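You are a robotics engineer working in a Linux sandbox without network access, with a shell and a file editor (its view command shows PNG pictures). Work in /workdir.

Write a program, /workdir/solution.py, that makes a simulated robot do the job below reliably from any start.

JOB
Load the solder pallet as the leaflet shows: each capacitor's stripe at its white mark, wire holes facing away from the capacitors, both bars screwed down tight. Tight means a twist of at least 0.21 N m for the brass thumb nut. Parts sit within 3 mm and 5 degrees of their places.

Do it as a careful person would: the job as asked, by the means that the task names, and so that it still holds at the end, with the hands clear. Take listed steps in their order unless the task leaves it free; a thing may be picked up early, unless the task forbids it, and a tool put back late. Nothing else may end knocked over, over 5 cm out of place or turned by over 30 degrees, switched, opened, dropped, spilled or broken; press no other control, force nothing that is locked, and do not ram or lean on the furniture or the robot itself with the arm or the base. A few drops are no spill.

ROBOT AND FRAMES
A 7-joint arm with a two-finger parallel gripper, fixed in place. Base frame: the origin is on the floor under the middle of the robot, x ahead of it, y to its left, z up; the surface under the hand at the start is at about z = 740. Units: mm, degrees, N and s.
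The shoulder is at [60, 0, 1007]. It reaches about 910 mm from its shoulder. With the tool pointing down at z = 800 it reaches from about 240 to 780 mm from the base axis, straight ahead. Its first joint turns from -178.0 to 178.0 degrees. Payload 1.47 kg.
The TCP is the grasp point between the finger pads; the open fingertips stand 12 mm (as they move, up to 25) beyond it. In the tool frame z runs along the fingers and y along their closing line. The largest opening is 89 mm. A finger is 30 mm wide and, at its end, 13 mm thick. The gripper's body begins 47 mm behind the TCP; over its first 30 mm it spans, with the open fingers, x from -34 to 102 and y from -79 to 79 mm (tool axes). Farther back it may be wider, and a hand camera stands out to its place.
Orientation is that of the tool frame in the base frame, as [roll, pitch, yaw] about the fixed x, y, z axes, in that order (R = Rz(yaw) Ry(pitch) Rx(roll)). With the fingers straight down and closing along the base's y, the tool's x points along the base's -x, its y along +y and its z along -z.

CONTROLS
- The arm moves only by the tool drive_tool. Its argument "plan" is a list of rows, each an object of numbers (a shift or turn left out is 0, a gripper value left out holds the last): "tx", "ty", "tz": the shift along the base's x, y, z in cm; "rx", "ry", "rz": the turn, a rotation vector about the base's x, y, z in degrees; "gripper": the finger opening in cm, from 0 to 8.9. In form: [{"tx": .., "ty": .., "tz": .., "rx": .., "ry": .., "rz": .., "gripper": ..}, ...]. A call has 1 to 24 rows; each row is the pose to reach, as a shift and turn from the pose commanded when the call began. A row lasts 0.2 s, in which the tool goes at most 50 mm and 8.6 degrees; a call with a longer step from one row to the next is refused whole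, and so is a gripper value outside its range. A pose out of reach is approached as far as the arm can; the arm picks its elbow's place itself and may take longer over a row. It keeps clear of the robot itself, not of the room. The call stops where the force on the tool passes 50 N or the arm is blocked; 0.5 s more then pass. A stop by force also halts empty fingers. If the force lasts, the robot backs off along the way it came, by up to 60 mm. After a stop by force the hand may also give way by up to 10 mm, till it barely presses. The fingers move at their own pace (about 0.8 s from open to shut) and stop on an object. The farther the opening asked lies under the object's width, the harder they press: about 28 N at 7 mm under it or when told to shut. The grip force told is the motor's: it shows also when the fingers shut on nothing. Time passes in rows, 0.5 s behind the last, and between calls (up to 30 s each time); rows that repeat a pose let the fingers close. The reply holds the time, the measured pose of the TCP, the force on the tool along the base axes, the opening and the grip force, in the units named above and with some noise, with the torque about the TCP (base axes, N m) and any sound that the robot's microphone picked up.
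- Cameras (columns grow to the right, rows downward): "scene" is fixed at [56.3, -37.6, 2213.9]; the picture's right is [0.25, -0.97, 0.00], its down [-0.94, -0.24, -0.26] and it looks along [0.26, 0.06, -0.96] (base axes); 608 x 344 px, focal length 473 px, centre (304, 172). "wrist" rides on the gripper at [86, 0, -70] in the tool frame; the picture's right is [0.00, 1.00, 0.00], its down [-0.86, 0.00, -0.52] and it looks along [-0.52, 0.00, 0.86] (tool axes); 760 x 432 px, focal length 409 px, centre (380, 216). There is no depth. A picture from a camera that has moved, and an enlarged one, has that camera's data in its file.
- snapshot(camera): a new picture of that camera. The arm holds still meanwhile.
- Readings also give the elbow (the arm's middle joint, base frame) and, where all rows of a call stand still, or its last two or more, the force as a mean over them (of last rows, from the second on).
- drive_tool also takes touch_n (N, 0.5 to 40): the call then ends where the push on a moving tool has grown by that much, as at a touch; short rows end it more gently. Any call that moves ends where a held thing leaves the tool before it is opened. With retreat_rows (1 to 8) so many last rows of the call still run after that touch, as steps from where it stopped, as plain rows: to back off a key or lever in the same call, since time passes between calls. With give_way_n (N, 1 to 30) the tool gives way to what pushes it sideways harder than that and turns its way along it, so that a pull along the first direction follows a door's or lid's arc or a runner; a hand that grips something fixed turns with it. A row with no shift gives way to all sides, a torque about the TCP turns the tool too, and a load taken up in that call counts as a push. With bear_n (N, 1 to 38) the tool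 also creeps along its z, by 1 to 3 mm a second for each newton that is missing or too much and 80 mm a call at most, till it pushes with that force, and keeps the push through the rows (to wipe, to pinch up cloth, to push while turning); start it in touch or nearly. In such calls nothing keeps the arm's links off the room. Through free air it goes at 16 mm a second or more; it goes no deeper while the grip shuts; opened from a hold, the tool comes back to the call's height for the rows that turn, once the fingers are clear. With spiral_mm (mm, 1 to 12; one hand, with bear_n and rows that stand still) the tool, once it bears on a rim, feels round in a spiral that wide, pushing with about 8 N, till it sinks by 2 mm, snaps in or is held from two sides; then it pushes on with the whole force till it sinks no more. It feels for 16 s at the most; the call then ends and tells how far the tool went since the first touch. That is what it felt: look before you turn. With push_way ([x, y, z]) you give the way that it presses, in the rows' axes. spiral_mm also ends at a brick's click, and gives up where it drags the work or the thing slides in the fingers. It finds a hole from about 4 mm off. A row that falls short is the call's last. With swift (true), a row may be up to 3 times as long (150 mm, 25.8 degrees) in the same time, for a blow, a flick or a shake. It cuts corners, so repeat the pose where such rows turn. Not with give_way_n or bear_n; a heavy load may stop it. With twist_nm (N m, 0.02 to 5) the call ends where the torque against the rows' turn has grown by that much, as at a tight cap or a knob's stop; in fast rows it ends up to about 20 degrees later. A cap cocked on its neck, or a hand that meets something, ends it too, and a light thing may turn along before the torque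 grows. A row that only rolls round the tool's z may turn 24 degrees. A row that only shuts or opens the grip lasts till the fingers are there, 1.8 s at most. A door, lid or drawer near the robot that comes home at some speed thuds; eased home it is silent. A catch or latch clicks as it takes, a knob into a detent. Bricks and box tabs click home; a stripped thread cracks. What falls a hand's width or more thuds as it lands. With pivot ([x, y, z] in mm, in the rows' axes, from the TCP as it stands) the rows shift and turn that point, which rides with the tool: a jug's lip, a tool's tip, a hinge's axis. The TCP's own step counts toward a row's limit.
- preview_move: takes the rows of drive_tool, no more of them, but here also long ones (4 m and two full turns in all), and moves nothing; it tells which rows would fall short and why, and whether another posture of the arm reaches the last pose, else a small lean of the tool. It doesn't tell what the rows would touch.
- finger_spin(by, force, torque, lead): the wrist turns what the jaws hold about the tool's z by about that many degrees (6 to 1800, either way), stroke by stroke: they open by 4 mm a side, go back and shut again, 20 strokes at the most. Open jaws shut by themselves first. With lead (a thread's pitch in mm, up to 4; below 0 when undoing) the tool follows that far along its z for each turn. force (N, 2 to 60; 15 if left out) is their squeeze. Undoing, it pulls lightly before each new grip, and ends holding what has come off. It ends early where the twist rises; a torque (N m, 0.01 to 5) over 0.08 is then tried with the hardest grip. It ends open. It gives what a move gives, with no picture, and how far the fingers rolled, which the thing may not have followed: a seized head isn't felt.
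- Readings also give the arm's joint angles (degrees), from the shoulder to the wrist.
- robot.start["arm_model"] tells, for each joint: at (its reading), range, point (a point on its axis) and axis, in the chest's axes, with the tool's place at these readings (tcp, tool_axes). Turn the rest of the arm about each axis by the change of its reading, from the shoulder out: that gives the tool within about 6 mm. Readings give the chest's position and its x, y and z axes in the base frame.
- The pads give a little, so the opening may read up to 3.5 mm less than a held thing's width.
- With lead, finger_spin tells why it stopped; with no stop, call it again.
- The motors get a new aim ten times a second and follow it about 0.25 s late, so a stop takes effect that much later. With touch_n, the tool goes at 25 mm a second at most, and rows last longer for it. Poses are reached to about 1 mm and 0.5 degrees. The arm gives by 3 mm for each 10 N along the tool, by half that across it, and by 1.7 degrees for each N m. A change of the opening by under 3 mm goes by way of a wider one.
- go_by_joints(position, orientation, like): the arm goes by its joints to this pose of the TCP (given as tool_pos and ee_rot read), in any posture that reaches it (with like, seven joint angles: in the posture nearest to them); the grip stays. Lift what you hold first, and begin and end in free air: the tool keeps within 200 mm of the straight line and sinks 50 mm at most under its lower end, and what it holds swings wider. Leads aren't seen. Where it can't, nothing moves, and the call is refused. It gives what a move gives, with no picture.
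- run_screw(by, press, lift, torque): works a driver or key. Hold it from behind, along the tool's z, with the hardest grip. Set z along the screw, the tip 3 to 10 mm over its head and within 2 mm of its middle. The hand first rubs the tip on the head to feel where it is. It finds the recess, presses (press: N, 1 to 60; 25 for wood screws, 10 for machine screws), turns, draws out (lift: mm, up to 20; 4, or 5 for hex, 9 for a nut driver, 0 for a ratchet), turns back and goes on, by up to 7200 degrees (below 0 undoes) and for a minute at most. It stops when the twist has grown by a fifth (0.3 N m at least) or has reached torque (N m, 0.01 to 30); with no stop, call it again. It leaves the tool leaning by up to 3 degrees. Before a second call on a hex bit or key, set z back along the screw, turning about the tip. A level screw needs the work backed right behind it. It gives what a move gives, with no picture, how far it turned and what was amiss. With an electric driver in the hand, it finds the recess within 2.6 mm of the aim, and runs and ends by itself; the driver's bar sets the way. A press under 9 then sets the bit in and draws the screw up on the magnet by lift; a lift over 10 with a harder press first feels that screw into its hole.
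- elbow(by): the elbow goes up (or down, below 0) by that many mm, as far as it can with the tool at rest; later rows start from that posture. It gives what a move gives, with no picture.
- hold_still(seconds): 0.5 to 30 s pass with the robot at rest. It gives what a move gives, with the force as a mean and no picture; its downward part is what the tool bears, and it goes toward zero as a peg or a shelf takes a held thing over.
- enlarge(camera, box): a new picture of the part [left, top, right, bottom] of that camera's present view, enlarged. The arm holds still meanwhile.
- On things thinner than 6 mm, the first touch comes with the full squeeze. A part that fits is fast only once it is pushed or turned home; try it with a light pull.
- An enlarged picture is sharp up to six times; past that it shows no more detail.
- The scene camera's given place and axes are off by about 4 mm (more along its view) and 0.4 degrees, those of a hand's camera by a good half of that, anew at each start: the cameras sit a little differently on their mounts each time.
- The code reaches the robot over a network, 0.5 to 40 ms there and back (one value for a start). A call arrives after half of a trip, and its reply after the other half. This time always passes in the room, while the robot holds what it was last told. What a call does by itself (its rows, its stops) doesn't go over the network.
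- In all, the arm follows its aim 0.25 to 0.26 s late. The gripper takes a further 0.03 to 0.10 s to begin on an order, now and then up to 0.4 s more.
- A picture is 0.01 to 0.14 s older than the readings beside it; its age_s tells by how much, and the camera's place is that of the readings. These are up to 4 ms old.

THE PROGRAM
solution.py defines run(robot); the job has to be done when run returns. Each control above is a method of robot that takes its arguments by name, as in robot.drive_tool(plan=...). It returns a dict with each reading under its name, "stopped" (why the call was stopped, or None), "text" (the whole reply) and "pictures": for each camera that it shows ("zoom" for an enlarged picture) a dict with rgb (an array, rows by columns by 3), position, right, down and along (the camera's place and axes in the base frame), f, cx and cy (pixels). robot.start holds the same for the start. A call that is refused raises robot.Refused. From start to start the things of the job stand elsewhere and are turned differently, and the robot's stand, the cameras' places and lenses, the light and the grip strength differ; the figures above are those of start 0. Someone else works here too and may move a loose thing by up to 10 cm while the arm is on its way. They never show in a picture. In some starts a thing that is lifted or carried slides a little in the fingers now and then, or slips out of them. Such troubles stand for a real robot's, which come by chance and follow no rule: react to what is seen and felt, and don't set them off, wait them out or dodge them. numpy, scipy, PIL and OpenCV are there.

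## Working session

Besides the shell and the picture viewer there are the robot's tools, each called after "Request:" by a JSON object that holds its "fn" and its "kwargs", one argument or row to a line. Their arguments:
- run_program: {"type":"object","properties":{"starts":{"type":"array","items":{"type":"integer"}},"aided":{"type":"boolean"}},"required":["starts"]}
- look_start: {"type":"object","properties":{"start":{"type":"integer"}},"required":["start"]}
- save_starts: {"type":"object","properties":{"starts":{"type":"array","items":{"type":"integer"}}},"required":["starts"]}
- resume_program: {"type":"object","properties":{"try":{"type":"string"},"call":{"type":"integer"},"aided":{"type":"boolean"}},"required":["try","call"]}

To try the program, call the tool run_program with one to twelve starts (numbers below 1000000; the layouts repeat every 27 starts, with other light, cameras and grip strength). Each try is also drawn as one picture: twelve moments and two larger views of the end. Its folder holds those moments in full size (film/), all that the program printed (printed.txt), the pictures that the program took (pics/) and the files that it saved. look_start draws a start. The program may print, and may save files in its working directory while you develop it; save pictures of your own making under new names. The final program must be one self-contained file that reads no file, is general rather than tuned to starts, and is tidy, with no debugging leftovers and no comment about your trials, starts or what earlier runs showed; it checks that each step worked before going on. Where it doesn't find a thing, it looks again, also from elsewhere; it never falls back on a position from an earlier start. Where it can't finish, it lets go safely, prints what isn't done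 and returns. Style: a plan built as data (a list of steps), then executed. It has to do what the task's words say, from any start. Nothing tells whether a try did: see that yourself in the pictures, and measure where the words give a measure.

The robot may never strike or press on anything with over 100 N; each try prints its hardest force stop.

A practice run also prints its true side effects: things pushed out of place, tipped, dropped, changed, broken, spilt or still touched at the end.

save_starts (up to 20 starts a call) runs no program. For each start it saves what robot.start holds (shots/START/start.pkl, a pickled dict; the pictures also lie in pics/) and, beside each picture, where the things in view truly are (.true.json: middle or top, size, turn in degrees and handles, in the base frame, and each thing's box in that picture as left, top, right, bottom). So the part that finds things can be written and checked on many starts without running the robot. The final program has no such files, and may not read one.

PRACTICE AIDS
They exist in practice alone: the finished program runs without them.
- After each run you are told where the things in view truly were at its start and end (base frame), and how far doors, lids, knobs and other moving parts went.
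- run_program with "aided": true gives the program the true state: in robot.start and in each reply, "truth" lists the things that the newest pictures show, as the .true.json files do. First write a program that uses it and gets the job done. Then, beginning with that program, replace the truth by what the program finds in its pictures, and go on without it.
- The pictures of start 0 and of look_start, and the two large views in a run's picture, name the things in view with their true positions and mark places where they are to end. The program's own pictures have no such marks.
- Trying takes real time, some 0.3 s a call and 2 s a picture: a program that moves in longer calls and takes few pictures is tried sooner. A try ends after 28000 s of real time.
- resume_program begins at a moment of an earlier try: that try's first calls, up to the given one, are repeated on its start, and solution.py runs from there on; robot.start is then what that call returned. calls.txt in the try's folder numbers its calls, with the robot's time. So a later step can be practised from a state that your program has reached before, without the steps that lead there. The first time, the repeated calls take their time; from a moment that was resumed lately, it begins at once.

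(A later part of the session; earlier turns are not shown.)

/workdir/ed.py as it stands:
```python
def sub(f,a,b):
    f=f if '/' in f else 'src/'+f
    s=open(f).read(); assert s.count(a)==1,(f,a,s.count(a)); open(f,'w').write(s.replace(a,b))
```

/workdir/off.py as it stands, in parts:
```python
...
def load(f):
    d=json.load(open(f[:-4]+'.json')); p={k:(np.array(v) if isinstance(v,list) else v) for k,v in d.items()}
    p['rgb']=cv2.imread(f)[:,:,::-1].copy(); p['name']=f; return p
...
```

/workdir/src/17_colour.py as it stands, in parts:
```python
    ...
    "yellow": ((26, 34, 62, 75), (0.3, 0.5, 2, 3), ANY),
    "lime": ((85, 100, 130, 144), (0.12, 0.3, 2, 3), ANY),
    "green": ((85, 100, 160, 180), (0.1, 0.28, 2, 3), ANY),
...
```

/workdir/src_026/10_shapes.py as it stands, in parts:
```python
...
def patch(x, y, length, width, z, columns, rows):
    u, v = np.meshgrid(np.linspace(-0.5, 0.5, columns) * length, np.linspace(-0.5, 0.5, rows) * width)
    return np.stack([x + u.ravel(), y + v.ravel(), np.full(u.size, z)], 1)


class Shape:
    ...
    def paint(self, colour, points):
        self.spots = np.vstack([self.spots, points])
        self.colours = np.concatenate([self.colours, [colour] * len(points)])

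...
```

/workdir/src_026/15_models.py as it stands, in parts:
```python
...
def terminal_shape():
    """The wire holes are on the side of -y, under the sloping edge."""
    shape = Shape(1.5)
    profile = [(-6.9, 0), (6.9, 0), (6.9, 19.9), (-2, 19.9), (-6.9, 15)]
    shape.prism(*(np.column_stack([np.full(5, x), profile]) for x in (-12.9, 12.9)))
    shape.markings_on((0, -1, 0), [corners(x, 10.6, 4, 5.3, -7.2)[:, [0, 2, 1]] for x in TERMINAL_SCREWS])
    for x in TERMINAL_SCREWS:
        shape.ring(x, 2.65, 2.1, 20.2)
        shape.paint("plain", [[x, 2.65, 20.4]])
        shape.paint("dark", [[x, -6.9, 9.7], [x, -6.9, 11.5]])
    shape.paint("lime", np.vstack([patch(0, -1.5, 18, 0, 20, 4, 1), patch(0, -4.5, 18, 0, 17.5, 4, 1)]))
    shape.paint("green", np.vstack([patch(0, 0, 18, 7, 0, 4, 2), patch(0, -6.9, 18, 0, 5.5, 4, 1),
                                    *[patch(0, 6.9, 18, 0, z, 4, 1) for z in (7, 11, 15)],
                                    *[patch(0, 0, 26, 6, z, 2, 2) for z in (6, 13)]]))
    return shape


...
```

```bash
cd /workdir && cat src/30_arm.py src/35_grasp.py src/40_pilot.py
```

```text
# ---------------------------------------------------------------- the arm

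def tool_pose(position, heading, swing=(0, 0, 0)):
    """The tool pointing down with its camera's side towards heading, then swung by a rotation vector."""
    return shift(*position) @ spin(swing) @ turn("z", heading) @ turn("x", 180)


def heading_and_swing(pose):
    swing = unit(np.cross(-UP, pose[:3, 2])) * (180 - lean_of(pose))
    return bearing((spin(-swing) @ pose)[:3, 0]), swing


def outward(point):
    return unit((point - SHOULDER) * [1, 1, 0])


def radius_of(point):
    return norm((point - SHOULDER)[:2])


def at_radius(point, radius):
    """The point moved towards or away from the shoulder's axis."""
    return point + (radius - radius_of(point)) * outward(point)


def posture(tools):
    """The joint angles that reach these tool poses with the elbow up, and the wrist's place from the shoulder."""
    along, upper, lower = tools[..., :3, 2], 297.7, 351.2
    forearm = flange = tools[..., :3, 3] - 247 * along - SHOULDER
    for _ in range(4):
        aside = unit(forearm - along * dot(forearm, along))
        wrist = flange - 76 * aside
        out, span = unit(wrist * [1, 1, 0]), np.sqrt(dot(wrist, wrist))
        rise = np.arcsin(wrist[..., 2:] / span)
        at_shoulder, at_wrist = (np.arccos(((span ** 2 + a * a - b * b) / (2 * span * a)).clip(-1, 1))
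                                 for a, b in ((upper, lower), (lower, upper)))
        pitch = rise - at_wrist - np.radians(12.75)
        forearm = out * np.cos(pitch) + UP * np.sin(pitch)
    hinge, second = unit(np.cross(forearm, along)), 79.85 - np.degrees(rise + at_shoulder)
    joints = [angle_about(UP, np.array([1, 0, 0]), out), second, 0 * second, 90 - np.degrees(pitch) - second,
              angle_about(forearm, np.cross(UP, out), hinge), angle_about(hinge, forearm, along),
              angle_about(along, aside, tools[..., :3, 0])]
    return np.concatenate(joints, -1), wrist


def strain(tools, leeway=0):
    """What each tool pose costs the arm; infinite if the wrist is too far out, on the robot or nearly straight."""
    joints, wrist = posture(tools)
    span, bend, roll = np.linalg.norm(wrist, axis=-1), joints[..., 5], abs(joints[..., 6])
    flange = tools[..., :3, 3] - 247 * tools[..., :3, 2] - SHOULDER
    possible = ((span < 642 + leeway / 5) & (np.linalg.norm(flange[..., :2], axis=-1) > 195 - leeway)
                & (joints[..., 3] < 178 + leeway / 5) & (abs(joints[..., 4]) < 110 + leeway) & (bend > 15 - leeway / 3))
    cost = np.interp(span, (620, 637, 642), (0, 2, 6)) + np.interp(bend, (15, 26), (3, 0)) + np.interp(roll, (150, 180), (0, 2))
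    return np.where(possible, cost, np.inf)


def in_reach(tools, leeway=0):
    return np.isfinite(strain(tools, leeway))


def easiest_heading(pose):
    """The heading at which the last joint would stand in the middle of its range."""
    out = bearing(pose[:3, 3] - SHOULDER)
    return out + wrap(heading_and_swing(pose)[0] + posture(pose)[0][6] - out)


def rows_for(poses, start, gap=None):
    rows, turned = [], np.zeros(3)
    for pose in poses:
        short = turn_between(start, pose)
        turned = min(short, short - 360 * unit(short), key=lambda vector: norm(vector - turned))
        values = [*(pose[:3, 3] - start[:3, 3]) / 10, *turned]
        rows.append(dict(zip(("tx", "ty", "tz", "rx", "ry", "rz"), map(float, values))))
        if gap is not None:
            rows[-1]["gripper"] = float(np.clip(gap, 0, 89)) / 10
    return rows


class Arm:
    """The robot's controls, with the newest readings."""

    def __init__(self, robot):
        self.robot, self.fell_short = robot, False
        self.note(robot.start)

    def note(self, reply):
        self.joints, self.gap = reply["joint angles"], reply["finger_gap"]
        self.tool = shift(*reply["tool_pos"])
        self.tool[:3, :3] = Rotation.from_euler("xyz", reply["ee_rot"], degrees=True).as_matrix()

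    def call(self, control, **arguments):
        try:
            reply = getattr(self.robot, control)(**arguments)
        except self.robot.Refused as refusal:
            raise Trouble(f"{control} was refused: {refusal}") from refusal
        if "tool_pos" in reply and "joint angles" in reply:
            self.note(reply)
        debug_call(self, control, arguments, reply)  # debug
        return reply

    def drive(self, poses, gap=None, **how):
        """Drives through the poses; gives the reason if it was stopped on the way."""
        start = self.tool
        while poses:
            chunk, poses = poses[:24], poses[24:]
            stopped = self.call("drive_tool", plan=rows_for(chunk, start, gap), **how)["stopped"]
            if stopped:
                return stopped
            start = chunk[-1]
        return None

    def route(self, goals, step=45.0, turn_step=7.5, dwell=0):
        """Poses on straight lines through the goals, turning the way that the last joint allows."""
        poses, start = [], self.tool
        heading, swing = heading_and_swing(start)
        free = easiest_heading(start) - self.joints[6]
        heading = free + wrap(heading - free)
        for goal in goals:
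            new_heading, new_swing = heading_and_swing(goal)
            new_heading = heading + wrap(new_heading - heading)
            easiest = easiest_heading(goal)
            if abs(new_heading - easiest) > 182:
                new_heading = easiest + wrap(new_heading - easiest)
            way = goal[:3, 3] - start[:3, 3]
            count = int(max(norm(way) / step, np.hypot(new_heading - heading, norm(new_swing - swing)) / turn_step)) + 1
            poses += [tool_pose(start[:3, 3] + t * way, heading + t * (new_heading - heading), swing + t * (new_swing - swing))
                      for t in (np.arange(1, count + 1 + dwell) / count).clip(0, 1)]
            start, heading, swing = goal, new_heading, new_swing
        return poses

    def move(self, *goals, gap=None, rest=3, step=45.0):
        poses = self.route(goals, step, dwell=1)
        stopped = self.drive(poses + poses[-1:] * (rest - 1), gap)
        if stopped:
            raise Trouble(f"the arm was {stopped}")
        self.fell_short = norm(self.tool[:3, 3] - goals[-1][:3, 3]) > 12 or norm(turn_between(self.tool, goals[-1])) > 6
        if self.fell_short:
            raise Trouble("the arm fell short")

    def is_contorted(self):
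        return self.fell_short or abs(self.joints[2]) > 70 or abs(self.joints[4]) > 130 or self.joints[5] < 3

    def unwind(self):
        """Draws the hand up and back as far as it goes, then brings the joints into their plain posture."""
        point = at_radius(self.tool[:3, 3], 420) * [1, 1, 0] + (TABLE_Z + 280) * UP
        for goal in (shift(z=np.clip(point[2] - self.tool[2, 3], 0, 110)) @ self.tool, shift(*point - self.tool[:3, 3]) @ self.tool):
            way = goal[:3, 3] - self.tool[:3, 3]
            self.drive([shift(*part * way) @ self.tool for part in np.linspace(0, 1, int(norm(way) / 40) + 2)[1:]])
        home, self.fell_short = tool_pose(point, bearing(outward(point))), False
        self.call("go_by_joints", position=point.tolist(), like=posture(home)[0].tolist(),
                  orientation=Rotation.from_matrix(home[:3, :3]).as_euler("xyz", degrees=True).tolist())

    def settle(self, goal, within=0.35):
        """Corrects the position that the last move left; small turns would only stir the joints."""
        for _ in range(5):
            miss = goal[:3, 3] - self.tool[:3, 3]
            if norm(miss * [1, 1, 0.4]) < within:
                break
            self.drive([shift(*miss) @ self.tool] * 3)

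    def feel(self, way, force, step=1.5):
        """Shifts the tool slowly; tells whether a touch ended the move."""
        count = int(norm(way) / step) + 1
        return self.drive([shift(*np.asarray(way) * (row + 1) / count) @ self.tool for row in range(count)], touch_n=force) is not None

    def set_gap(self, gap):
        self.drive([self.tool] * 2, gap)

    def reaches(self, *goals):
        poses = self.route(goals, 200, 40)
        return len(poses) > 24 or "would fall short" not in self.call("preview_move", plan=rows_for(poses, self.tool))


# ---------------------------------------------------------------- choosing how to take hold

SPARE_OPENING, HEADROOM, MOST_LEAN = 8.0, 1.2, 61.0
DETOUR, AWKWARD = 5.0, 17.0  # the cost of setting a part down on the way; a cost at which a second detour pays
MARGINS = ((0, 9.0), (1.5, 4.0), (3, 1.5), (5, 0.5), (8, 0.0))  # free room round the hand, and its cost

# Families of grasps: the hand's slants in the pads' plane and its tilts across it, the fingertips' depths and offsets.
PLAIN = ((0,), (0,), (2, 0, -2.5, -5), (0, -5, 5))
SLANTED = (range(-180, 180, 10), (0,), (2, 0, -2.5, -5), range(-10, 11, 5))
MAKESHIFT = (range(-180, 180, 15), (0, -6, 6, -10, 10), (2, 0, -2, -4.5, -7, -10), range(-20, 21, 4))

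Grasp = namedtuple("Grasp", "tool entry width cost")  # the tool in the part's frame: holding it, and before shutting
Move = namedtuple("Move", "cost grasp goal")


@lru_cache(64)
def hand_points(width, gap):
    """Points on the hand (tool frame), opened to gap and as long as when it has shut on width."""
    tip, points = fingertip(width), [patch(34, 0, 136, 158, -47, 16, 18)]
    for side in (-1, 1):
        points.append(patch(0, side * (gap / 2 + 6.8), 30.5, 13.6, tip, 8, 4))
        points += [patch(0, side * (gap / 2 + 6.8), 30.5, 13.6, tip - back, 2, 3) for back in range(6, 42, 6)]
        points += [patch(0, side * (gap / 2 + 13.6), 15, 0, tip - back, 3, 1) for back in range(8, 42, 8)]
        points.append(patch(0, side * (gap / 2 + 25), 36, 26, tip - 42, 6, 5))
    points += [patch(32, 0, 165, 158, z, 2, 6) for z in (-77, -120)]
    points += [circle(0, 0, 62, z, 10) for z in (-160, -210, -260)]
    return np.vstack(points)


def is_plain(tool):
    """Whether the tool points straight down, well within the arm's reach."""
    return lean_of(tool) > 175 and 260 < radius_of(tool[:3, 3]) < 680


def grasps_of(thing, slants, tilts, depths, asides):
    """The ways to hold a part as it lies, in which both pads get a bite on it."""
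    kind, grasps, up = thing.kind, [], thing.pose[2, :3]
    for rank, (angle, width) in enumerate(kind.grips):
        closing = shift(z=width / 2) @ turn("x", 90) if angle is None else shift(*kind.middle) @ turn("z", angle - 90)
        face = carry(closing @ turn("x", 90), patch(0, 0, 40, 40, 0, 81, 81))
        face = face[np.all([kind.shape.contains(face + side * (width / 2 - 0.5) * closing[:3, 1]) for side in (-1, 1)], 0)]
        for flip, slant, tilt in product((0, 180), slants, tilts):
            frame = closing @ turn("y", slant) @ turn("x", 180) @ turn("z", flip)
            tilted = turned_about(frame, frame[:3, 3], tilt * unit(np.cross(frame[:3, 1], up)))
            if 180 - lean_of(thing.pose @ tilted) > MOST_LEAN:
                continue
            x, _, z = carry(inverse(frame), face).T
            for depth, aside in product(depths, asides):
                bite = np.minimum(depth - z - width / 2 * abs(np.radians(tilt)), 15 - abs(x - aside)).max()
                cost = (0.5 * (2 - depth) + 0.25 * abs(aside) + 0.4 * abs(tilt) + max(0, 6 - bite)
                        + (0.3 * rank if kind.period else 0) + 2 * (angle is None))
                if bite >= 3:
                    offset = shift(aside, 0, depth - fingertip(width))
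                    grasps.append(Grasp(frame @ offset, tilted @ offset, width, cost))
    return grasps


class Room:
    """How much room the hand has among the things, judged by a map of heights."""

    def __init__(self, heights):
        self.heights = heights
        self.grown = [cv2.dilate(heights, cv2.getStructuringElement(cv2.MORPH_ELLIPSE, (int(2 * margin) | 1,) * 2)) + HEADROOM
                      for margin, _ in MARGINS]

    def crowding(self, poses, points):
        """For each pose, the cost of the room that is left round the points; infinite where they touch."""
        placed = np.einsum("nij,kj->nki", poses[:, :3, :3], points) + poses[:, None, :3, 3]
        costs, left = np.full(len(poses), np.inf), np.arange(len(poses))
        for grown, (_, cost) in zip(self.grown, MARGINS):
            left = left[(placed[left, :, 2] > heights_at(grown, placed[left])).all(1)]
            costs[left] = cost
        return costs

    def costs(self, tools, widths):
        """What it costs to open or shut the fingers at each tool pose, by lean, the arm's strain and room."""
        tools, widths = np.reshape(tools, (-1, 4, 4)), np.array(widths)
        lean = np.degrees(np.arccos(np.clip(-tools[:, 2, 2], -1, 1)))
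        costs = np.where(lean < MOST_LEAN, (lean / 25) ** 2 + np.maximum(strain(tools), strain(shift(z=40) @ tools)), np.inf)
        for width in set(widths):
            some = np.flatnonzero((widths == width) & np.isfinite(costs))
            for chunk in np.array_split(some, len(some) // 500 + 1):
                costs[chunk] += self.crowding(tools[chunk], hand_points(width, width + SPARE_OPENING))
        return costs


def free_spots(scene, room, kind):
    """Bare places on the table, well away from its edges, for a part to be set down: (spot, cost)."""
    radius = float(np.linalg.norm((kind.shape.vertices - kind.shape.middle)[:, :2], axis=1).max())
    spots = patch(500, 0, 600, 1200, TABLE_Z, 61, 121)
    bare = heights_at(cv2.distanceTransform((room.heights < TABLE_Z + 0.5).astype(np.uint8), cv2.DIST_L2, 3), spots)
    inside, out = scene.inland(spots), np.linalg.norm((spots - SHOULDER)[:, :2], axis=1)
    costs = (np.interp(bare - radius, (-25, 10, 60), (3, 1, 0)) + np.interp(inside, (30, 70, 120, 180), (9, 3, 1, 0))
             + (abs(out - 480) / 170) ** 2)
    costs[(bare < min(radius, 50) + 6) | (inside < 30) | (out > 680) | (out < 260)] = np.inf
    chosen = []
    while len(chosen) < 5 and np.isfinite(costs.min()):
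        chosen.append((spots[costs.argmin()], costs.min()))
        costs[np.linalg.norm(spots - chosen[-1][0], axis=1) < 70] = np.inf
    return [(spot, cost - chosen[0][1]) for spot, cost in chosen]


def by_cost(moves, extra=0.0):
    return sorted((move._replace(cost=move.cost + extra) for move in moves), key=lambda move: move.cost)


def moves_to(goals, grasps, room):
    """Each grasp with each goal that leaves the hand room, the best first."""
    moves, tools = [], np.reshape([grasp.tool for grasp in grasps], (-1, 4, 4))
    for goal, extra in goals:
        costs = room.costs(goal @ tools, [grasp.width for grasp in grasps])
        moves += [Move(grasp.cost + cost + extra, grasp, goal) for grasp, cost in zip(grasps, costs) if np.isfinite(cost)]
    return by_cost(moves)


def moves_to_table(scene, room, kind, rests, grasps):
    """Moves that leave a part on a free spot, lying in one of these ways, its top rather away from the robot."""
    spots, moves = free_spots(scene, room, kind), []
    for rest in rests:
        lying, promising = resting(kind.shape, rest, 0, np.zeros(3)), []
        for grasp in grasps:
            tool = lying @ grasp.tool
            lean = 180 - lean_of(tool)
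            if lean < MOST_LEAN and carry(tool, hand_points(grasp.width, grasp.width + SPARE_OPENING))[:, 2].min() > HEADROOM:
                promising.append(Move(grasp.cost + (lean / 25) ** 2, grasp, lying))
        goals = [(resting(kind.shape, rest, yaw, spot), cost) for spot, cost in spots for yaw in range(0, 360, 30)]
        goals = [(goal, extra + 4 * max(0, -goal[:3, 2] @ outward(goal[:3, 3]))) for goal, extra in goals
                 if room.crowding(shift(z=2) @ goal[None], kind.shape.points[::2])[0] <= 0.5]
        moves += moves_to(goals, [move.grasp for move in by_cost(promising)[:160]], room)
    return by_cost(moves)


def tipping_into(kind, rests):
    """Tilted poses from which a part drops into one of these rests by itself."""
    tilts = product("y", (-52, 52)) if kind is BARS else product("xy", (-15, 15))
    return [turn(axis, angle) @ rest for axis, angle in tilts for rest in rests]


def moves_for(scene, thing, seats, tool):
    """Ways to move a part, in falling order of worth: to its seat, upright onto the table, or at least free."""
    kind, seats, heights = thing.kind, [(seat, 0) for seat in seats], scene.heights(without=thing)
    paint_heights(heights, kind.shape, thing.pose, up_to=kind.shape.deck)
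    room = Room(heights)

    @lru_cache
    def possible(family):
        grasps = grasps_of(thing, *family)
        tools = thing.pose @ np.reshape([grasp.entry for grasp in grasps], (-1, 4, 4))
        turning = np.arccos(((np.einsum("nij,ij->n", tools[:, :3, :3], tool[:3, :3]) - 1) / 2).clip(-1, 1))
        costs = room.costs(tools, [grasp.width for grasp in grasps]) + 0.3 * turning
        return [grasp._replace(cost=grasp.cost + cost) for grasp, cost in zip(grasps, costs) if np.isfinite(cost)]

    def via_table(rests, family, extra=0.0):
        return by_cost(moves_to_table(scene, room, kind, rests, possible(family)), extra)

    if lean_of(thing.pose) < 3:
        seating = moves_to(seats, grasps_of(thing, *PLAIN), room)
        if seating:
            direct, detour = moves_to(seats, possible(PLAIN), room), seating[0].cost + DETOUR
            yield from (move for move in direct if move.cost < detour + 1)
            yield from by_cost(direct + via_table([UPRIGHT], SLANTED, detour))
            yield from via_table([UPRIGHT], MAKESHIFT)
        return
    on_side = [rest @ turn("z", angle) for rest in kind.rests if abs(rest[2, 2]) < 0.5
               for angle in range(0, 360, 360 if kind.period else 90)]
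    for family in (SLANTED, MAKESHIFT):
        raising = via_table([UPRIGHT], family)
        yield from (move for move in raising if move.cost < AWKWARD - DETOUR)
        raising = by_cost(raising + via_table(tipping_into(kind, [UPRIGHT]), family, 3))
        yield from (move for move in raising if move.cost < AWKWARD)
        yield from by_cost(raising + via_table([] if thing.laid else on_side, family, AWKWARD - DETOUR))
    for rests, family in product((on_side, tipping_into(kind, on_side), [OVERTURNED]), (SLANTED, MAKESHIFT)):
        yield from via_table(rests, family)


# ---------------------------------------------------------------- getting about

FLIGHT_LEVELS = TABLE_Z + np.array([56.0, 84.0, 120.0, 180.0, 280.0])
RIGHTINGS = ((0, []), (40, [(300, 600)]), (80, [(450, 450)]))  # a cost, and the radii at which the hand is righted

Hold = namedtuple("Hold", "thing pose width")  # the part's pose in the tool's frame


def ways_between(start, goal, points):
    """Ways across from over one pose to over another, the lowest and straightest first."""
    def righted(pose, bounds):
        position = at_radius(pose[:3, 3], np.clip(radius_of(pose[:3, 3]), *bounds))
        return tool_pose(position, heading_and_swing(pose)[0])

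    halfway, ahead = (start + goal)[:3, 3] / 2, outward(start[:3, 3]) + outward(goal[:3, 3])
    past_robot = radius_of(halfway) < 250 and norm(ahead) < 1.6
    bypass = [tool_pose(SHOULDER * [1, 1, 0] + 380 * unit(ahead) + halfway[2] * UP, bearing(ahead))] * past_robot
    choices = sorted(product(FLIGHT_LEVELS, RIGHTINGS, RIGHTINGS), key=lambda item: item[0] + item[1][0] + item[2][0])
    for level, (_, first), (_, last) in choices:
        stops = [start, *(righted(start, bounds) for bounds in first), *bypass, *(righted(goal, bounds) for bounds in last), goal]
        yield [shift(z=max(0, level - carry(stop, points)[:, 2].min())) @ stop for stop in stops]


class Pilot:
    """Takes the hand, and what it holds, from place to place."""

    def __init__(self, robot):
        self.arm = Arm(robot)
        self.eye = Eye(self.arm)
        self.scene = Scene()
        self.hold = None

    def outline(self, gap):
        """Points on the hand, as it is and opened to gap, and on what it holds; in the tool's frame."""
        points = [hand_points(min(opening, 30), opening) for opening in {self.arm.gap, gap or self.arm.gap}]
        if self.hold:
            points.append(carry(self.hold.pose, self.hold.thing.kind.shape.points[::3]))
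        return np.vstack(points)

    def travel(self, goal, gap=None, keep_clear=False):
        """Goes up, across and down to a pose by a low way that is clear; with keep_clear it may stay higher."""
        arm, points = self.arm, self.outline(gap)
        heights = cv2.dilate(self.scene.heights(self.hold and self.hold.thing), np.ones((21, 21))) + 10
        heights = np.maximum(heights, FLIGHT_LEVELS[0] - 3)

        def is_clear(poses):
            placed = np.array([carry(pose, points) for pose in poses])
            return (placed[..., 2] > heights_at(heights, placed)).all()

        if arm.is_contorted():
            arm.unwind()
        for _ in range(20 * keep_clear):
            if not is_clear([goal]):
                goal = shift(z=8) @ goal
        way, least = None, np.inf
        for stops in ways_between(arm.tool, goal, points):
            across = np.array(arm.route(stops, 12)[len(arm.route(stops[:1], 12)) - 1:])
            unreached = (~in_reach(across, 10)).sum()
            if unreached < least and is_clear(across):
                way, least = stops, unreached
            if least == 0:
                break
        if way is None:
            log("  no way", brief(arm.tool), brief(goal))  # debug
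            raise Trouble("there is no clear way for the hand")
        if least: log("  UNREACHED", least, brief(arm.tool), brief(goal))  # debug
        strayed, step = abs(arm.joints[2]) > 30, 30 if self.hold else 45
        if (strayed or gap is not None) and norm(way[0] - arm.tool) > 1:
            arm.move(way[0], rest=1, step=step)
        if strayed:
            arm.call("elbow", by=300)
        arm.move(*(pose for pose, after in zip(way, way[1:] + [goal]) if norm(pose - after) > 0.01), goal, gap=gap, step=step)

    def look_from(self, tool):
        self.travel(tool, 89, keep_clear=True)
        return self.eye.look()

    def view(self, point, distance, heading, straight_down=False):
        return self.look_from(self.eye.pose_to_see(np.asarray(point, float), distance, heading, straight_down))
```

```bash
cd /workdir && cat t35.py t36.py t37.py t9.py t29.py; ls runs | tail -40; df -h . | tail -1
```

```text
from t9 import *
import lib; lib.log=lambda *a:None
def survey_pics(run,s):
    pic,P,pal,L=setup(run,s); ns=list(P)
    first=[i for i,n in enumerate(ns) if n>int(re.findall(r'#(\d+)',L[:L.index('STEP find the parts')])[-1])][0]
    return [pic(n) for n in ns[first:first+6]],pal,L
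def all_runs(runs=('021','025','026')):
    return [(d.split('/')[1][:3],int(d.split('start')[1])) for r in runs for d in sorted(glob.glob(f'runs/{r}_start*'))]
if __name__=='__main__':
  ims=[];labs=[]
  for run,s in all_runs():
    ps,pal,L=survey_pics(run,s)
    def hsv(pts):
        out=[]
        for p in ps:
            ok=p.shows(pts); 
            if ok.any(): out.append(p.colours_at(p.project(pts[ok])))
        c=np.vstack(out); b=(c*np.array([1.04,1,.88])/ps[0].grey).astype(np.float32)
        return cv2.cvtColor(b[None],cv2.COLOR_RGB2HSV)[0]
    a=hsv(patch(pal[0,3]+100,pal[1,3]-400,200,300,740,20,20)); b=hsv(patch(pal[0,3]-260,pal[1,3],100,900,740,10,40))
    f=lambda a:' '.join('%.0f-%.0f'%tuple(np.percentile(a[:,i]*k,(25,75))) for i,k in enumerate((1,100,100)))
    print(run,s,'mat',f(a),'| off',f(b),'| bluish off %.3f'%np.mean((abs(b[:,0]-203)<20)&(b[:,1]>.12)))
    if s in (138,114,132,121):
        im=np.zeros((400,700,3),np.uint8); u,v=np.meshgrid(np.arange(700),np.arange(400)); pts=np.stack([900-2*v,750-2*u,740+0*u],-1).astype(float)
        for p in ps:
            ok=p.shows(pts.reshape(-1,3)).reshape(u.shape); im[ok]=p.colours_at(p.project(pts))[ok][:,::-1]
        ims.append(im); labs.append(str(s))
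  mont(ims,2,'view/a.png',labs)
# offline survey with the mat outline
from t35 import *
ims=[];labs=[]
for run,s in all_runs()[int(sys.argv[1])::2]:
    ps,pal,L=survey_pics(run,s); sc=Scene(); sc.add_fixture(PALLET,pal); t=time.time()
    for flag,shape in (('True',TRAY),('False',LEAFLET)):
        m=re.findall(r'fixture '+flag+r' \S+ \((.*?)\| (\S+)',L)[-1]; sc.add_fixture(shape,shift(*map(float,m[0].split()))@turn('z',float(m[1])))
    sc.update(ps); h=sc.mat.points[sc.mat.vertices]-pal[:2,3]
    o='%s %d mat %s %s %.0fs'%(run,s,h.min(0).round(),h.max(0).round(),time.time()-t)
    for k in KINDS:
        sco=[round(t.score,2) for t in sc.of_kind(k)]
        if len(sco)<k.count or min(sco)<SURE: o+=f' | {k.name} {sco}'
    for t in truth(s):
        d=min(norm(np.array(t['centre'])-th.middle) for th in sc.things)
        if d>6 and max(t['size'])<250: o+=f" | miss {t['name']} {t['centre']} {d:.0f}"
    o+=' least inland %.0f'%min(sc.inland(t.middle) for t in sc.things)
    room=Room(sc.heights()); o+=' spots '+str([tuple(int(v) for v in p[:2]) for p,c in free_spots(sc,room,BOARDS)][:3])
    print(o,flush=True)
# colours of terminals and boards in examine pictures -> greens.pkl
from t35 import *
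import pickle
out=[]
for run,s in all_runs(('021','025','026','027')):
    if (run,s) in (('027',158),('021',61)): continue
    pic,P,pal,L=setup(run,s); n=0
    for l in L.splitlines():
        if l.startswith('   #'): n=int(l.split()[0][1:]); gap=float(l.split('gap ')[1].split()[0])
        m=re.match(r'  examine (terminal block|board) (\S+) \((.*?)\| (\S+) lean (\S+)\)',l)
        if m and float(m[5])<.5 and float(m[2])>.7 and n in P:
            kind=TERMINALS if m[1][0]=='t' else BOARDS; pose=shift(*map(float,m[3].split()))@turn('z',float(m[4])); p=pic(n,gap)
            pts,cols=p.spots_of(kind.shape,pose); loc=carry(inverse(pose),pts); c=p.colours_at(p.project(pts))
            hsv=cv2.cvtColor((c*np.array([1.04,1,.88])/p.grey).astype(np.float32)[None],cv2.COLOR_RGB2HSV)[0]
            seated=abs(pose[2,3]-752.6)<.3
            for q,col,h in zip(loc,cols,hsv):
                if col in('lime','green'): out.append((s,m[1][0]+col[0],seated,*q,*h))
pickle.dump(out,open('greens.pkl','wb'))
from lv import *
import re
def setup(run,s):
    d=f'runs/{run}_start{s}'; L=open(d+'/log.txt').read()
    m=re.search(r'^mount \[(.*?)\] \[(.*?)\] \[(.*?)\] \((.*?)\| (\S+)',L,re.M); v=[np.array(g.split(),float) for g in m.groups()]
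    grey=np.array(re.findall(r'^pallet .*\[(.*?)\]$',L,re.M)[-1].split(),float)
    X=shift(*v[1])@spin(v[2]); P=pics_of(d)
    def pic(n,gap=88.5):
        p=load(P[n],X,gap,grey); p.camera=shift(*-v[0])@p.camera; p.tool=shift(*-v[0])@p.tool; return p
    return pic,P,shift(*v[3])@turn('z',v[4][0]),L
if __name__=='__main__':
  ims=[]
  for s in (44,49):
    pic,P,pal,L=setup('018',s)
    m=re.findall(r'fixture False \S+ \((.*?)\| (\S+)',L)[-1]; T=shift(*map(float,m[0].split()))@turn('z',float(m[1]))@turn('x',60)
    u,v=np.meshgrid(np.arange(-220,220,.6),np.arange(200,-10,-.6)); pts=carry(T,np.stack([u,v,0*u],-1))
    best=np.zeros(u.shape+(3,),np.float32)
    for n in list(P)[2:6]:
        p=pic(n); ok=p.shows(pts.reshape(-1,3)).reshape(u.shape); c=p.colours_at(p.project(pts)); best[ok]=c[ok]
    im=best[:,:,::-1].astype(np.uint8).copy()
    for x in range(-200,201,50): cv2.putText(im,str(x),(int((x+220)/.6)-10,345),0,.4,(255,0,255)); cv2.line(im,(int((x+220)/.6),325),(int((x+220)/.6),335),(255,0,255))
    for y in range(0,200,25): cv2.putText(im,'-'+str(y),(0,int((200-y)/.6)+4),0,.4,(255,0,255))
    ims.append(im)
  cv2.imwrite('view/a.png',np.hstack(ims))
# re-run confirm on all examine pictures of runs: t29.py RUN kindname starts..
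from t9 import *
import lib; lib.log=lambda *a:None
run,name=sys.argv[1:3]; out=[]
for s in map(int,sys.argv[3:]):
    pic,P,pal,L=setup(run,s); n=0
    sc=Scene(); sc.add_fixture(PALLET,pal)
    m=re.findall(r'fixture True \S+ \((.*?)\| (\S+)',L)[-1]; sc.add_fixture(TRAY,shift(*map(float,m[0].split()))@turn('z',float(m[1])))
    boards=[Thing(BOARDS,pal@shift(x,y,PLATE),1) for x,y in POCKETS]; step=''
    for l in L.splitlines():
        if l.startswith('STEP'): step=l[5:20]
        if l.startswith('   #'): n=int(l.split()[0][1:]); gap=float(l.split('gap ')[1].split()[0])
        m=re.match(r'  examine ([a-z ]*'+name+r'[a-z ]*) (\S+) \((.*?)\| (\S+) lean (\S+)\)',l)
        if m and float(m[5])<1 and float(m[2])>.3 and n in P:
            kind=[k for k in KINDS if k.name==m[1]][0]
            th=Thing(kind,shift(*map(float,m[3].split()))@turn('z',float(m[4])),.8); sc.things=boards+[th]
            f=sc.confirm(th,[pic(n,gap)]); flip=norm(turn_between(th.pose,f[0][1]))>20
            out.append((f[0][0],f[1][0]/f[0][0]))
            if flip or f[1][0]>.88*f[0][0] or f[0][0]<.45: print(s,n,step,m[1],'old',m[2],'new',[round(a,2) for a,_ in f],brief(f[0][1]),'FLIP'*flip,flush=True)
print(name,len(out),np.percentile(out,(0,5,25,50,75,95,100),axis=0).T.round(2))
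023_start61
023_start91
024_start61
024_start91
025_start103
025_start109
025_start113
025_start114
025_start115
025_start116
025_start119
025_start120
025_start121
025_start123
025_start61
025_start91
026_start122
026_start124
026_start125
026_start126
026_start127
026_start128
026_start129
026_start132
026_start135
026_start138
026_start139
026_start157
027_start140
027_start141
027_start143
027_start145
027_start147
027_start148
027_start150
027_start152
027_start158
027_start160
027_start163
027_start165
/dev/vda        252G  5.5G   76G   7% /
```

```bash
cd /workdir && export OMP_NUM_THREADS=1 OPENBLAS_NUM_THREADS=1 && cat > t38.py <<'E'
import pickle,numpy as np
o=pickle.load(open('greens.pkl','rb'))
S=np.array([r[0] for r in o]);K=np.array([r[1] for r in o]);seat=np.array([r[2] for r in o]);A=np.array([r[3:] for r in o],float)
H=A[:,3];Sa=A[:,4];V=A[:,5]
def lk(m,hb,sb=(0.1,0.28,2,3)):
    return np.interp(H[m],hb,(0,1,1,0))*np.interp(Sa[m],sb,(0,1,1,0))
for hb in ((85,100,160,180),(85,100,136,144),(85,100,138,146),(85,100,140,148),(85,100,134,142),(85,100,130,144),(85,100,130,140)):
  for sb in ((0.1,0.28,2,3),(0.1,0.28,0.58,0.7)):
    r=[]
    for k,st in (('bg',None),('tg',False),('tg',True),('tl',False),('tl',True)):
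        m=(K==k)&((seat==st) if st is not None else True)
        per=[lk(m&(S==s),hb,sb).mean() for s in set(S[m])]
        r.append('%s%s %.2f[%.2f-%.2f]'%(k,'' if st is None else 'LS'[st],lk(m,hb,sb).mean(),min(per),max(per)))
    print(hb[2:],sb[2:],' '.join(r))
print('per start median hue: board, tg loose, tl')
for s in sorted(set(S)):
    print(s,*[np.percentile(H[(S==s)&m],(10,50,90)).round() if ((S==s)&m).any() else '' for m in (K=='bg',(K=='tg')&~seat,K=='tl')])
E
python t38.py
```

```text
(160, 180) (2, 3) bg 0.98[0.91-1.00] tgL 0.98[0.83-1.00] tgS 1.00[1.00-1.00] tlL 1.00[0.96-1.00] tlS 1.00[0.98-1.00]
(160, 180) (0.58, 0.7) bg 0.65[0.29-0.92] tgL 0.98[0.83-1.00] tgS 1.00[1.00-1.00] tlL 1.00[0.96-1.00] tlS 1.00[0.98-1.00]
(136, 144) (2, 3) bg 0.03[0.00-0.15] tgL 0.95[0.64-1.00] tgS 1.00[1.00-1.00] tlL 1.00[0.96-1.00] tlS 1.00[0.98-1.00]
(136, 144) (0.58, 0.7) bg 0.03[0.00-0.15] tgL 0.95[0.64-1.00] tgS 1.00[1.00-1.00] tlL 1.00[0.96-1.00] tlS 1.00[0.98-1.00]
(138, 146) (2, 3) bg 0.06[0.00-0.23] tgL 0.96[0.71-1.00] tgS 1.00[1.00-1.00] tlL 1.00[0.96-1.00] tlS 1.00[0.98-1.00]
(138, 146) (0.58, 0.7) bg 0.06[0.00-0.23] tgL 0.96[0.71-1.00] tgS 1.00[1.00-1.00] tlL 1.00[0.96-1.00] tlS 1.00[0.98-1.00]
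(140, 148) (2, 3) bg 0.11[0.00-0.36] tgL 0.96[0.74-1.00] tgS 1.00[1.00-1.00] tlL 1.00[0.96-1.00] tlS 1.00[0.98-1.00]
(140, 148) (0.58, 0.7) bg 0.11[0.00-0.36] tgL 0.96[0.74-1.00] tgS 1.00[1.00-1.00] tlL 1.00[0.96-1.00] tlS 1.00[0.98-1.00]
(134, 142) (2, 3) bg 0.01[0.00-0.09] tgL 0.92[0.58-1.00] tgS 1.00[1.00-1.00] tlL 1.00[0.96-1.00] tlS 1.00[0.98-1.00]
(134, 142) (0.58, 0.7) bg 0.01[0.00-0.09] tgL 0.92[0.58-1.00] tgS 1.00[1.00-1.00] tlL 1.00[0.96-1.00] tlS 1.00[0.98-1.00]
(130, 144) (2, 3) bg 0.02[0.00-0.09] tgL 0.85[0.58-0.97] tgS 1.00[1.00-1.00] tlL 1.00[0.96-1.00] tlS 1.00[0.98-1.00]
(130, 144) (0.58, 0.7) bg 0.02[0.00-0.09] tgL 0.85[0.58-0.97] tgS 1.00[1.00-1.00] tlL 1.00[0.96-1.00] tlS 1.00[0.98-1.00]
(130, 140) (2, 3) bg 0.01[0.00-0.04] tgL 0.80[0.52-0.96] tgS 1.00[1.00-1.00] tlL 1.00[0.96-1.00] tlS 1.00[0.98-1.00]
(130, 140) (0.58, 0.7) bg 0.01[0.00-0.04] tgL 0.80[0.52-0.96] tgS 1.00[1.00-1.00] tlL 1.00[0.96-1.00] tlS 1.00[0.98-1.00]
per start median hue: board, tg loose, tl
61 [146. 150. 152.] [114. 117. 132.] [119. 121. 122.]
90 [149. 151. 153.] [ 42. 128. 132.] [120. 121. 122.]
91 [148. 151. 153.] [122. 129. 135.] [118. 120. 121.]
103 [142. 147. 151.] [116. 128. 134.] [119. 121. 122.]
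104 [147. 149. 152.] [111. 130. 132.] [119. 120. 121.]
106 [137. 145. 149.] [ 62. 130. 133.] [120. 121. 122.]
107 [147. 150. 152.] [113. 117. 134.] [119. 120. 121.]
109 [143. 149. 151.] [113. 131. 132.] [119. 121. 121.]
110 [148. 150. 152.] [112. 130. 135.] [119. 120. 122.]
111 [148. 150. 152.] [131. 133. 137.] [119. 120. 122.]
112 [144. 150. 153.] [113. 127. 154.] [120. 121. 122.]
113 [144. 148. 151.] [113. 130. 132.] [119. 120. 122.]
114 [147. 150. 152.] [113. 126. 133.] [119. 120. 122.]
115 [144. 148. 150.] [114. 115. 132.] [119. 121. 121.]
116 [147. 150. 153.] [114. 124. 133.] [119. 121. 122.]
117 [149. 151. 153.] [ 47. 129. 133.] [120. 121. 122.]
118 [138. 145. 149.] [127. 131. 135.] [118. 120. 121.]
119 [146. 149. 152.] [121. 133. 135.] [120. 121. 122.]
120 [143. 148. 152.] [111. 130. 133.] [119. 120. 122.]
121 [145. 149. 151.] [117. 125. 135.] [119. 121. 121.]
122 [142. 147. 150.] [128. 132. 142.] [119. 121. 122.]
123 [147. 150. 152.] [114. 132. 135.] [119. 121. 122.]
124 [142. 148. 151.] [125. 130. 133.] [118. 120. 121.]
125 [143. 147. 150.] [131. 133. 136.] [119. 121. 122.]
126 [146. 150. 152.] [114. 134. 140.] [119. 120. 122.]
127 [143. 149. 151.] [111. 126. 132.] [118. 120. 121.]
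128 [148. 150. 152.] [120. 132. 134.] [120. 121. 122.]
129 [145. 149. 151.] [113. 121. 132.] [120. 121. 122.]
130 [146. 150. 152.]  
132 [140. 146. 150.] [117. 134. 143.] [120. 121. 122.]
135 [146. 150. 152.] [127. 130. 131.] [119. 121. 122.]
138 [147. 150. 152.]  
139 [143. 147. 151.] [111. 114. 138.] [119. 120. 121.]
140 [144. 148. 151.] [112. 120. 135.] [119. 120. 121.]
141 [147. 150. 151.] [113. 126. 132.] [119. 121. 122.]
143 [144. 148. 151.] [113. 124. 133.] [119. 121. 121.]
145 [139. 145. 150.] [121. 131. 134.] [118. 120. 121.]
147 [137. 145. 149.] [109. 131. 136.] [119. 121. 122.]
148 [143. 148. 151.] [114. 129. 133.] [119. 121. 121.]
150 [147. 151. 152.] [115. 132. 136.] [119. 121. 122.]
152 [147. 150. 152.] [130. 133. 137.] [119. 121. 121.]
157 [147. 150. 153.] [115. 124. 138.] [119. 121. 122.]
160 [147. 149. 153.] [ 91. 130. 134.] [118. 120. 121.]
163 [145. 149. 151.] [113. 131. 133.] [120. 121. 122.]
165 [145. 149. 152.] [129. 134. 139.] [118. 120. 121.]
```

```bash
cd /workdir && export OMP_NUM_THREADS=1 OPENBLAS_NUM_THREADS=1 && cp -r src src_027 && cat ed.py && python - <<'E'
from ed import sub
sub('17_colour.py','"lime": ((85, 100, 130, 144)','"lime": ((85, 100, 136, 144)')
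sub('15_models.py','''    shape.paint("lime", np.vstack([patch(0, -1.5, 18, 0, 20, 4, 1), patch(0, -4.5, 18, 0, 17.5, 4, 1)]))
    shape.paint("green", np.vstack([patch(0, 0, 18, 7, 0, 4, 2), patch(0, -6.9, 18, 0, 5.5, 4, 1),
                                    *[patch(0, 6.9, 18, 0, z, 4, 1) for z in (7, 11, 15)],
                                    *[patch(0, 0, 26, 6, z, 2, 2) for z in (6, 13)]]))
''','''    across = [(-1.5, 20), (-4.5, 17.5), (-6.9, 5.5), (-3.5, 0), (3.5, 0), (6.9, 7), (6.9, 11), (6.9, 15)]
    shape.paint("lime", np.vstack([patch(0, y, 18, 0, z, 4, 1) for y, z in across]))
    shape.paint("lime", np.vstack([patch(0, 0, 26, 6, z, 2, 2) for z in (6, 13)]))
''')
E
python rl.py 027 158 | head -80
```

```text
def sub(f,a,b):
    f=f if '/' in f else 'src/'+f
    s=open(f).read(); assert s.count(a)==1,(f,a,s.count(a)); open(f,'w').write(s.replace(a,b))
== 158: steps 18 last "put a terminal block on the near right board cpu 1038.27" calls 2353 retries 83 slid 9 study 29
     147 #82 board on the near left pocket | TROUBLE the arm was stopped in row 9: the held thing left the tool; the commanded pose is now the measured one
     242 #147 board on the near right pocket | SLID
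     277 #170 blue relay on the far left board | SLID
     396 #249 black relay on the near right board | SLID
     520 #336 capacitor on the far right board | TROUBLE the arm was stopped in row 17: the held thing left the tool; the commanded pose is now the measured one
     678 #440 capacitor on the near right board | SLID
     730 #479 capacitor on the near right board | TROUBLE the arm was stopped in row 24: the held thing left the tool; the commanded pose is now the measured one
     831 #544 terminal block on the far left board | TROUBLE there is no way to take the terminal block
     851 #557 terminal block on the far left board | TROUBLE there is no way to take the terminal block
     866 #566 terminal block on the far left board | TROUBLE there is no way to take the terminal block
     896 #588 terminal block on the far left board | TROUBLE the arm was stopped in row 14: the held thing left the tool; the commanded pose is now the measured one
     1069 #693 terminal block on the near left board | TROUBLE the terminal block does not go into its place
     1073 #695 terminal block on the near left board | SLID
     1115 #723 terminal block on the near left board | SLID
     1164 #747 terminal block on the near left board | TROUBLE the terminal block does not go into its place
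     1255 #799 terminal block on the near left board | TROUBLE the terminal block does not go into its place
     1346 #851 terminal block on the near left board | TROUBLE the terminal block does not go into its place
     1379 #874 terminal block on the near left board | SLID
     1438 #903 terminal block on the near left board | TROUBLE the terminal block does not go into its place
     1530 #956 terminal block on the near left board | TROUBLE the terminal block does not go into its place
     1622 #1009 terminal block on the near left board | TROUBLE the terminal block does not go into its place
     1713 #1061 terminal block on the near left board | TROUBLE the terminal block does not go into its place
     1808 #1117 terminal block on the near left board | TROUBLE the terminal block does not go into its place
     1898 #1168 terminal block on the near left board | TROUBLE the terminal block does not go into its place
     1902 #1170 terminal block on the near left board | SLID
     1992 #1222 terminal block on the near left board | TROUBLE the terminal block does not go into its place
     2087 #1278 terminal block on the near left board | TROUBLE the terminal block does not go into its place
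     2117 #1299 terminal block on the near left board | TROUBLE the arm was stopped in row 8: the held thing left the tool; the commanded pose is now the measured one
     2242 #1383 terminal block on the near left board | TROUBLE the terminal block does not go into its place
     2281 #1413 terminal block on the near left board | TROUBLE the arm was stopped in row 7: the held thing left the tool; the commanded pose is now the measured one
     2315 #1436 terminal block on the near left board | SLID
     2316 #1436 terminal block on the near left board | TROUBLE the terminal block has turned too far in the fingers
     2357 #1466 terminal block on the near left board | TROUBLE the fingers did not shut on the terminal block
     2389 #1490 terminal block on the near left board | TROUBLE something is in the fingers' way at the terminal block
     2420 #1513 terminal block on the near left board | TROUBLE the fingers did not shut on the terminal block
     2447 #1533 terminal block on the near left board | TROUBLE the fingers did not shut on the terminal block
     2475 #1552 terminal block on the near left board | TROUBLE something is in the fingers' way at the terminal block
     2499 #1568 terminal block on the near left board | TROUBLE there is no way to take the terminal block
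     2513 #1576 terminal block on the near left board | TROUBLE there is no way to take the terminal block
     2526 #1583 terminal block on the near left board | TROUBLE there is no way to take the terminal block
     2654 #1672 terminal block on the near left board | TROUBLE the terminal block does not go into its place
     2686 #1696 terminal block on the near left board | TROUBLE there is no way to take the terminal block
     2817 #1788 terminal block on the near left board | TROUBLE the terminal block does not go into its place
     2843 #1807 terminal block on the near left board | TROUBLE there is no way to take the terminal block
     2911 #1848 terminal block on the near right board | TROUBLE there is no way to take the terminal block
     2935 #1864 terminal block on the near right board | TROUBLE something is in the fingers' way at the terminal block
     2959 #1880 terminal block on the near right board | TROUBLE something is in the fingers' way at the terminal block
     2984 #1897 terminal block on the near right board | TROUBLE something is in the fingers' way at the terminal block
     3012 #1917 terminal block on the near right board | TROUBLE something is in the fingers' way at the terminal block
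     3039 #1936 terminal block on the near right board | TROUBLE something is in the fingers' way at the terminal block
     3066 #1955 terminal block on the near right board | TROUBLE something is in the fingers' way at the terminal block
     3096 #1977 terminal block on the near right board | TROUBLE something is in the fingers' way at the terminal block
     3124 #1997 terminal block on the near right board | TROUBLE something is in the fingers' way at the terminal block
     3151 #2016 terminal block on the near right board | TROUBLE something is in the fingers' way at the terminal block
     3182 #2038 terminal block on the near right board | TROUBLE something is in the fingers' way at the terminal block
     3216 #2063 terminal block on the near right board | TROUBLE the fingers did not shut on the terminal block
     3241 #2080 terminal block on the near right board | TROUBLE there is no way to take the terminal block
     3260 #2092 terminal block on the near right board | TROUBLE there is no way to take the terminal block
     3280 #2105 terminal block on the near right board | TROUBLE there is no way to take the terminal block
     3301 #2119 terminal block on the near right board | TROUBLE there is no way to take the terminal block
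     3321 #2132 terminal block on the near right board | TROUBLE there is no way to take the terminal block
     3334 #2139 terminal block on the near right board | TROUBLE there is no way to take the terminal block
     3347 #2146 terminal block on the near right board | TROUBLE there is no way to take the terminal block
     3373 #2161 terminal block on the near right board | TROUBLE something is in the fingers' way at the terminal block
     3402 #2182 terminal block on the near right board | TROUBLE something is in the fingers' way at the terminal block
     3434 #2205 terminal block on the near right board | TROUBLE the fingers did not shut on the terminal block
     3469 #2232 terminal block on the near right board | TROUBLE the fingers did not shut on the terminal block
     3498 #2253 terminal block on the near right board | TROUBLE the fingers did not shut on the terminal block
     3526 #2272 terminal block on the near right board | TROUBLE something is in the fingers' way at the terminal block
     3550 #2288 terminal block on the near right board | TROUBLE something is in the fingers' way at the terminal block
     3575 #2305 terminal block on the near right board | TROUBLE something is in the fingers' way at the terminal block
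     3598 #2320 terminal block on the near right board | TROUBLE something is in the fingers' way at the terminal block
     3621 #2335 terminal block on the near right board | TROUBLE something is in the fingers' way at the terminal block
     3645 #2351 terminal block on the near right board | TROUBLE something is in the fingers' way at the terminal block
```

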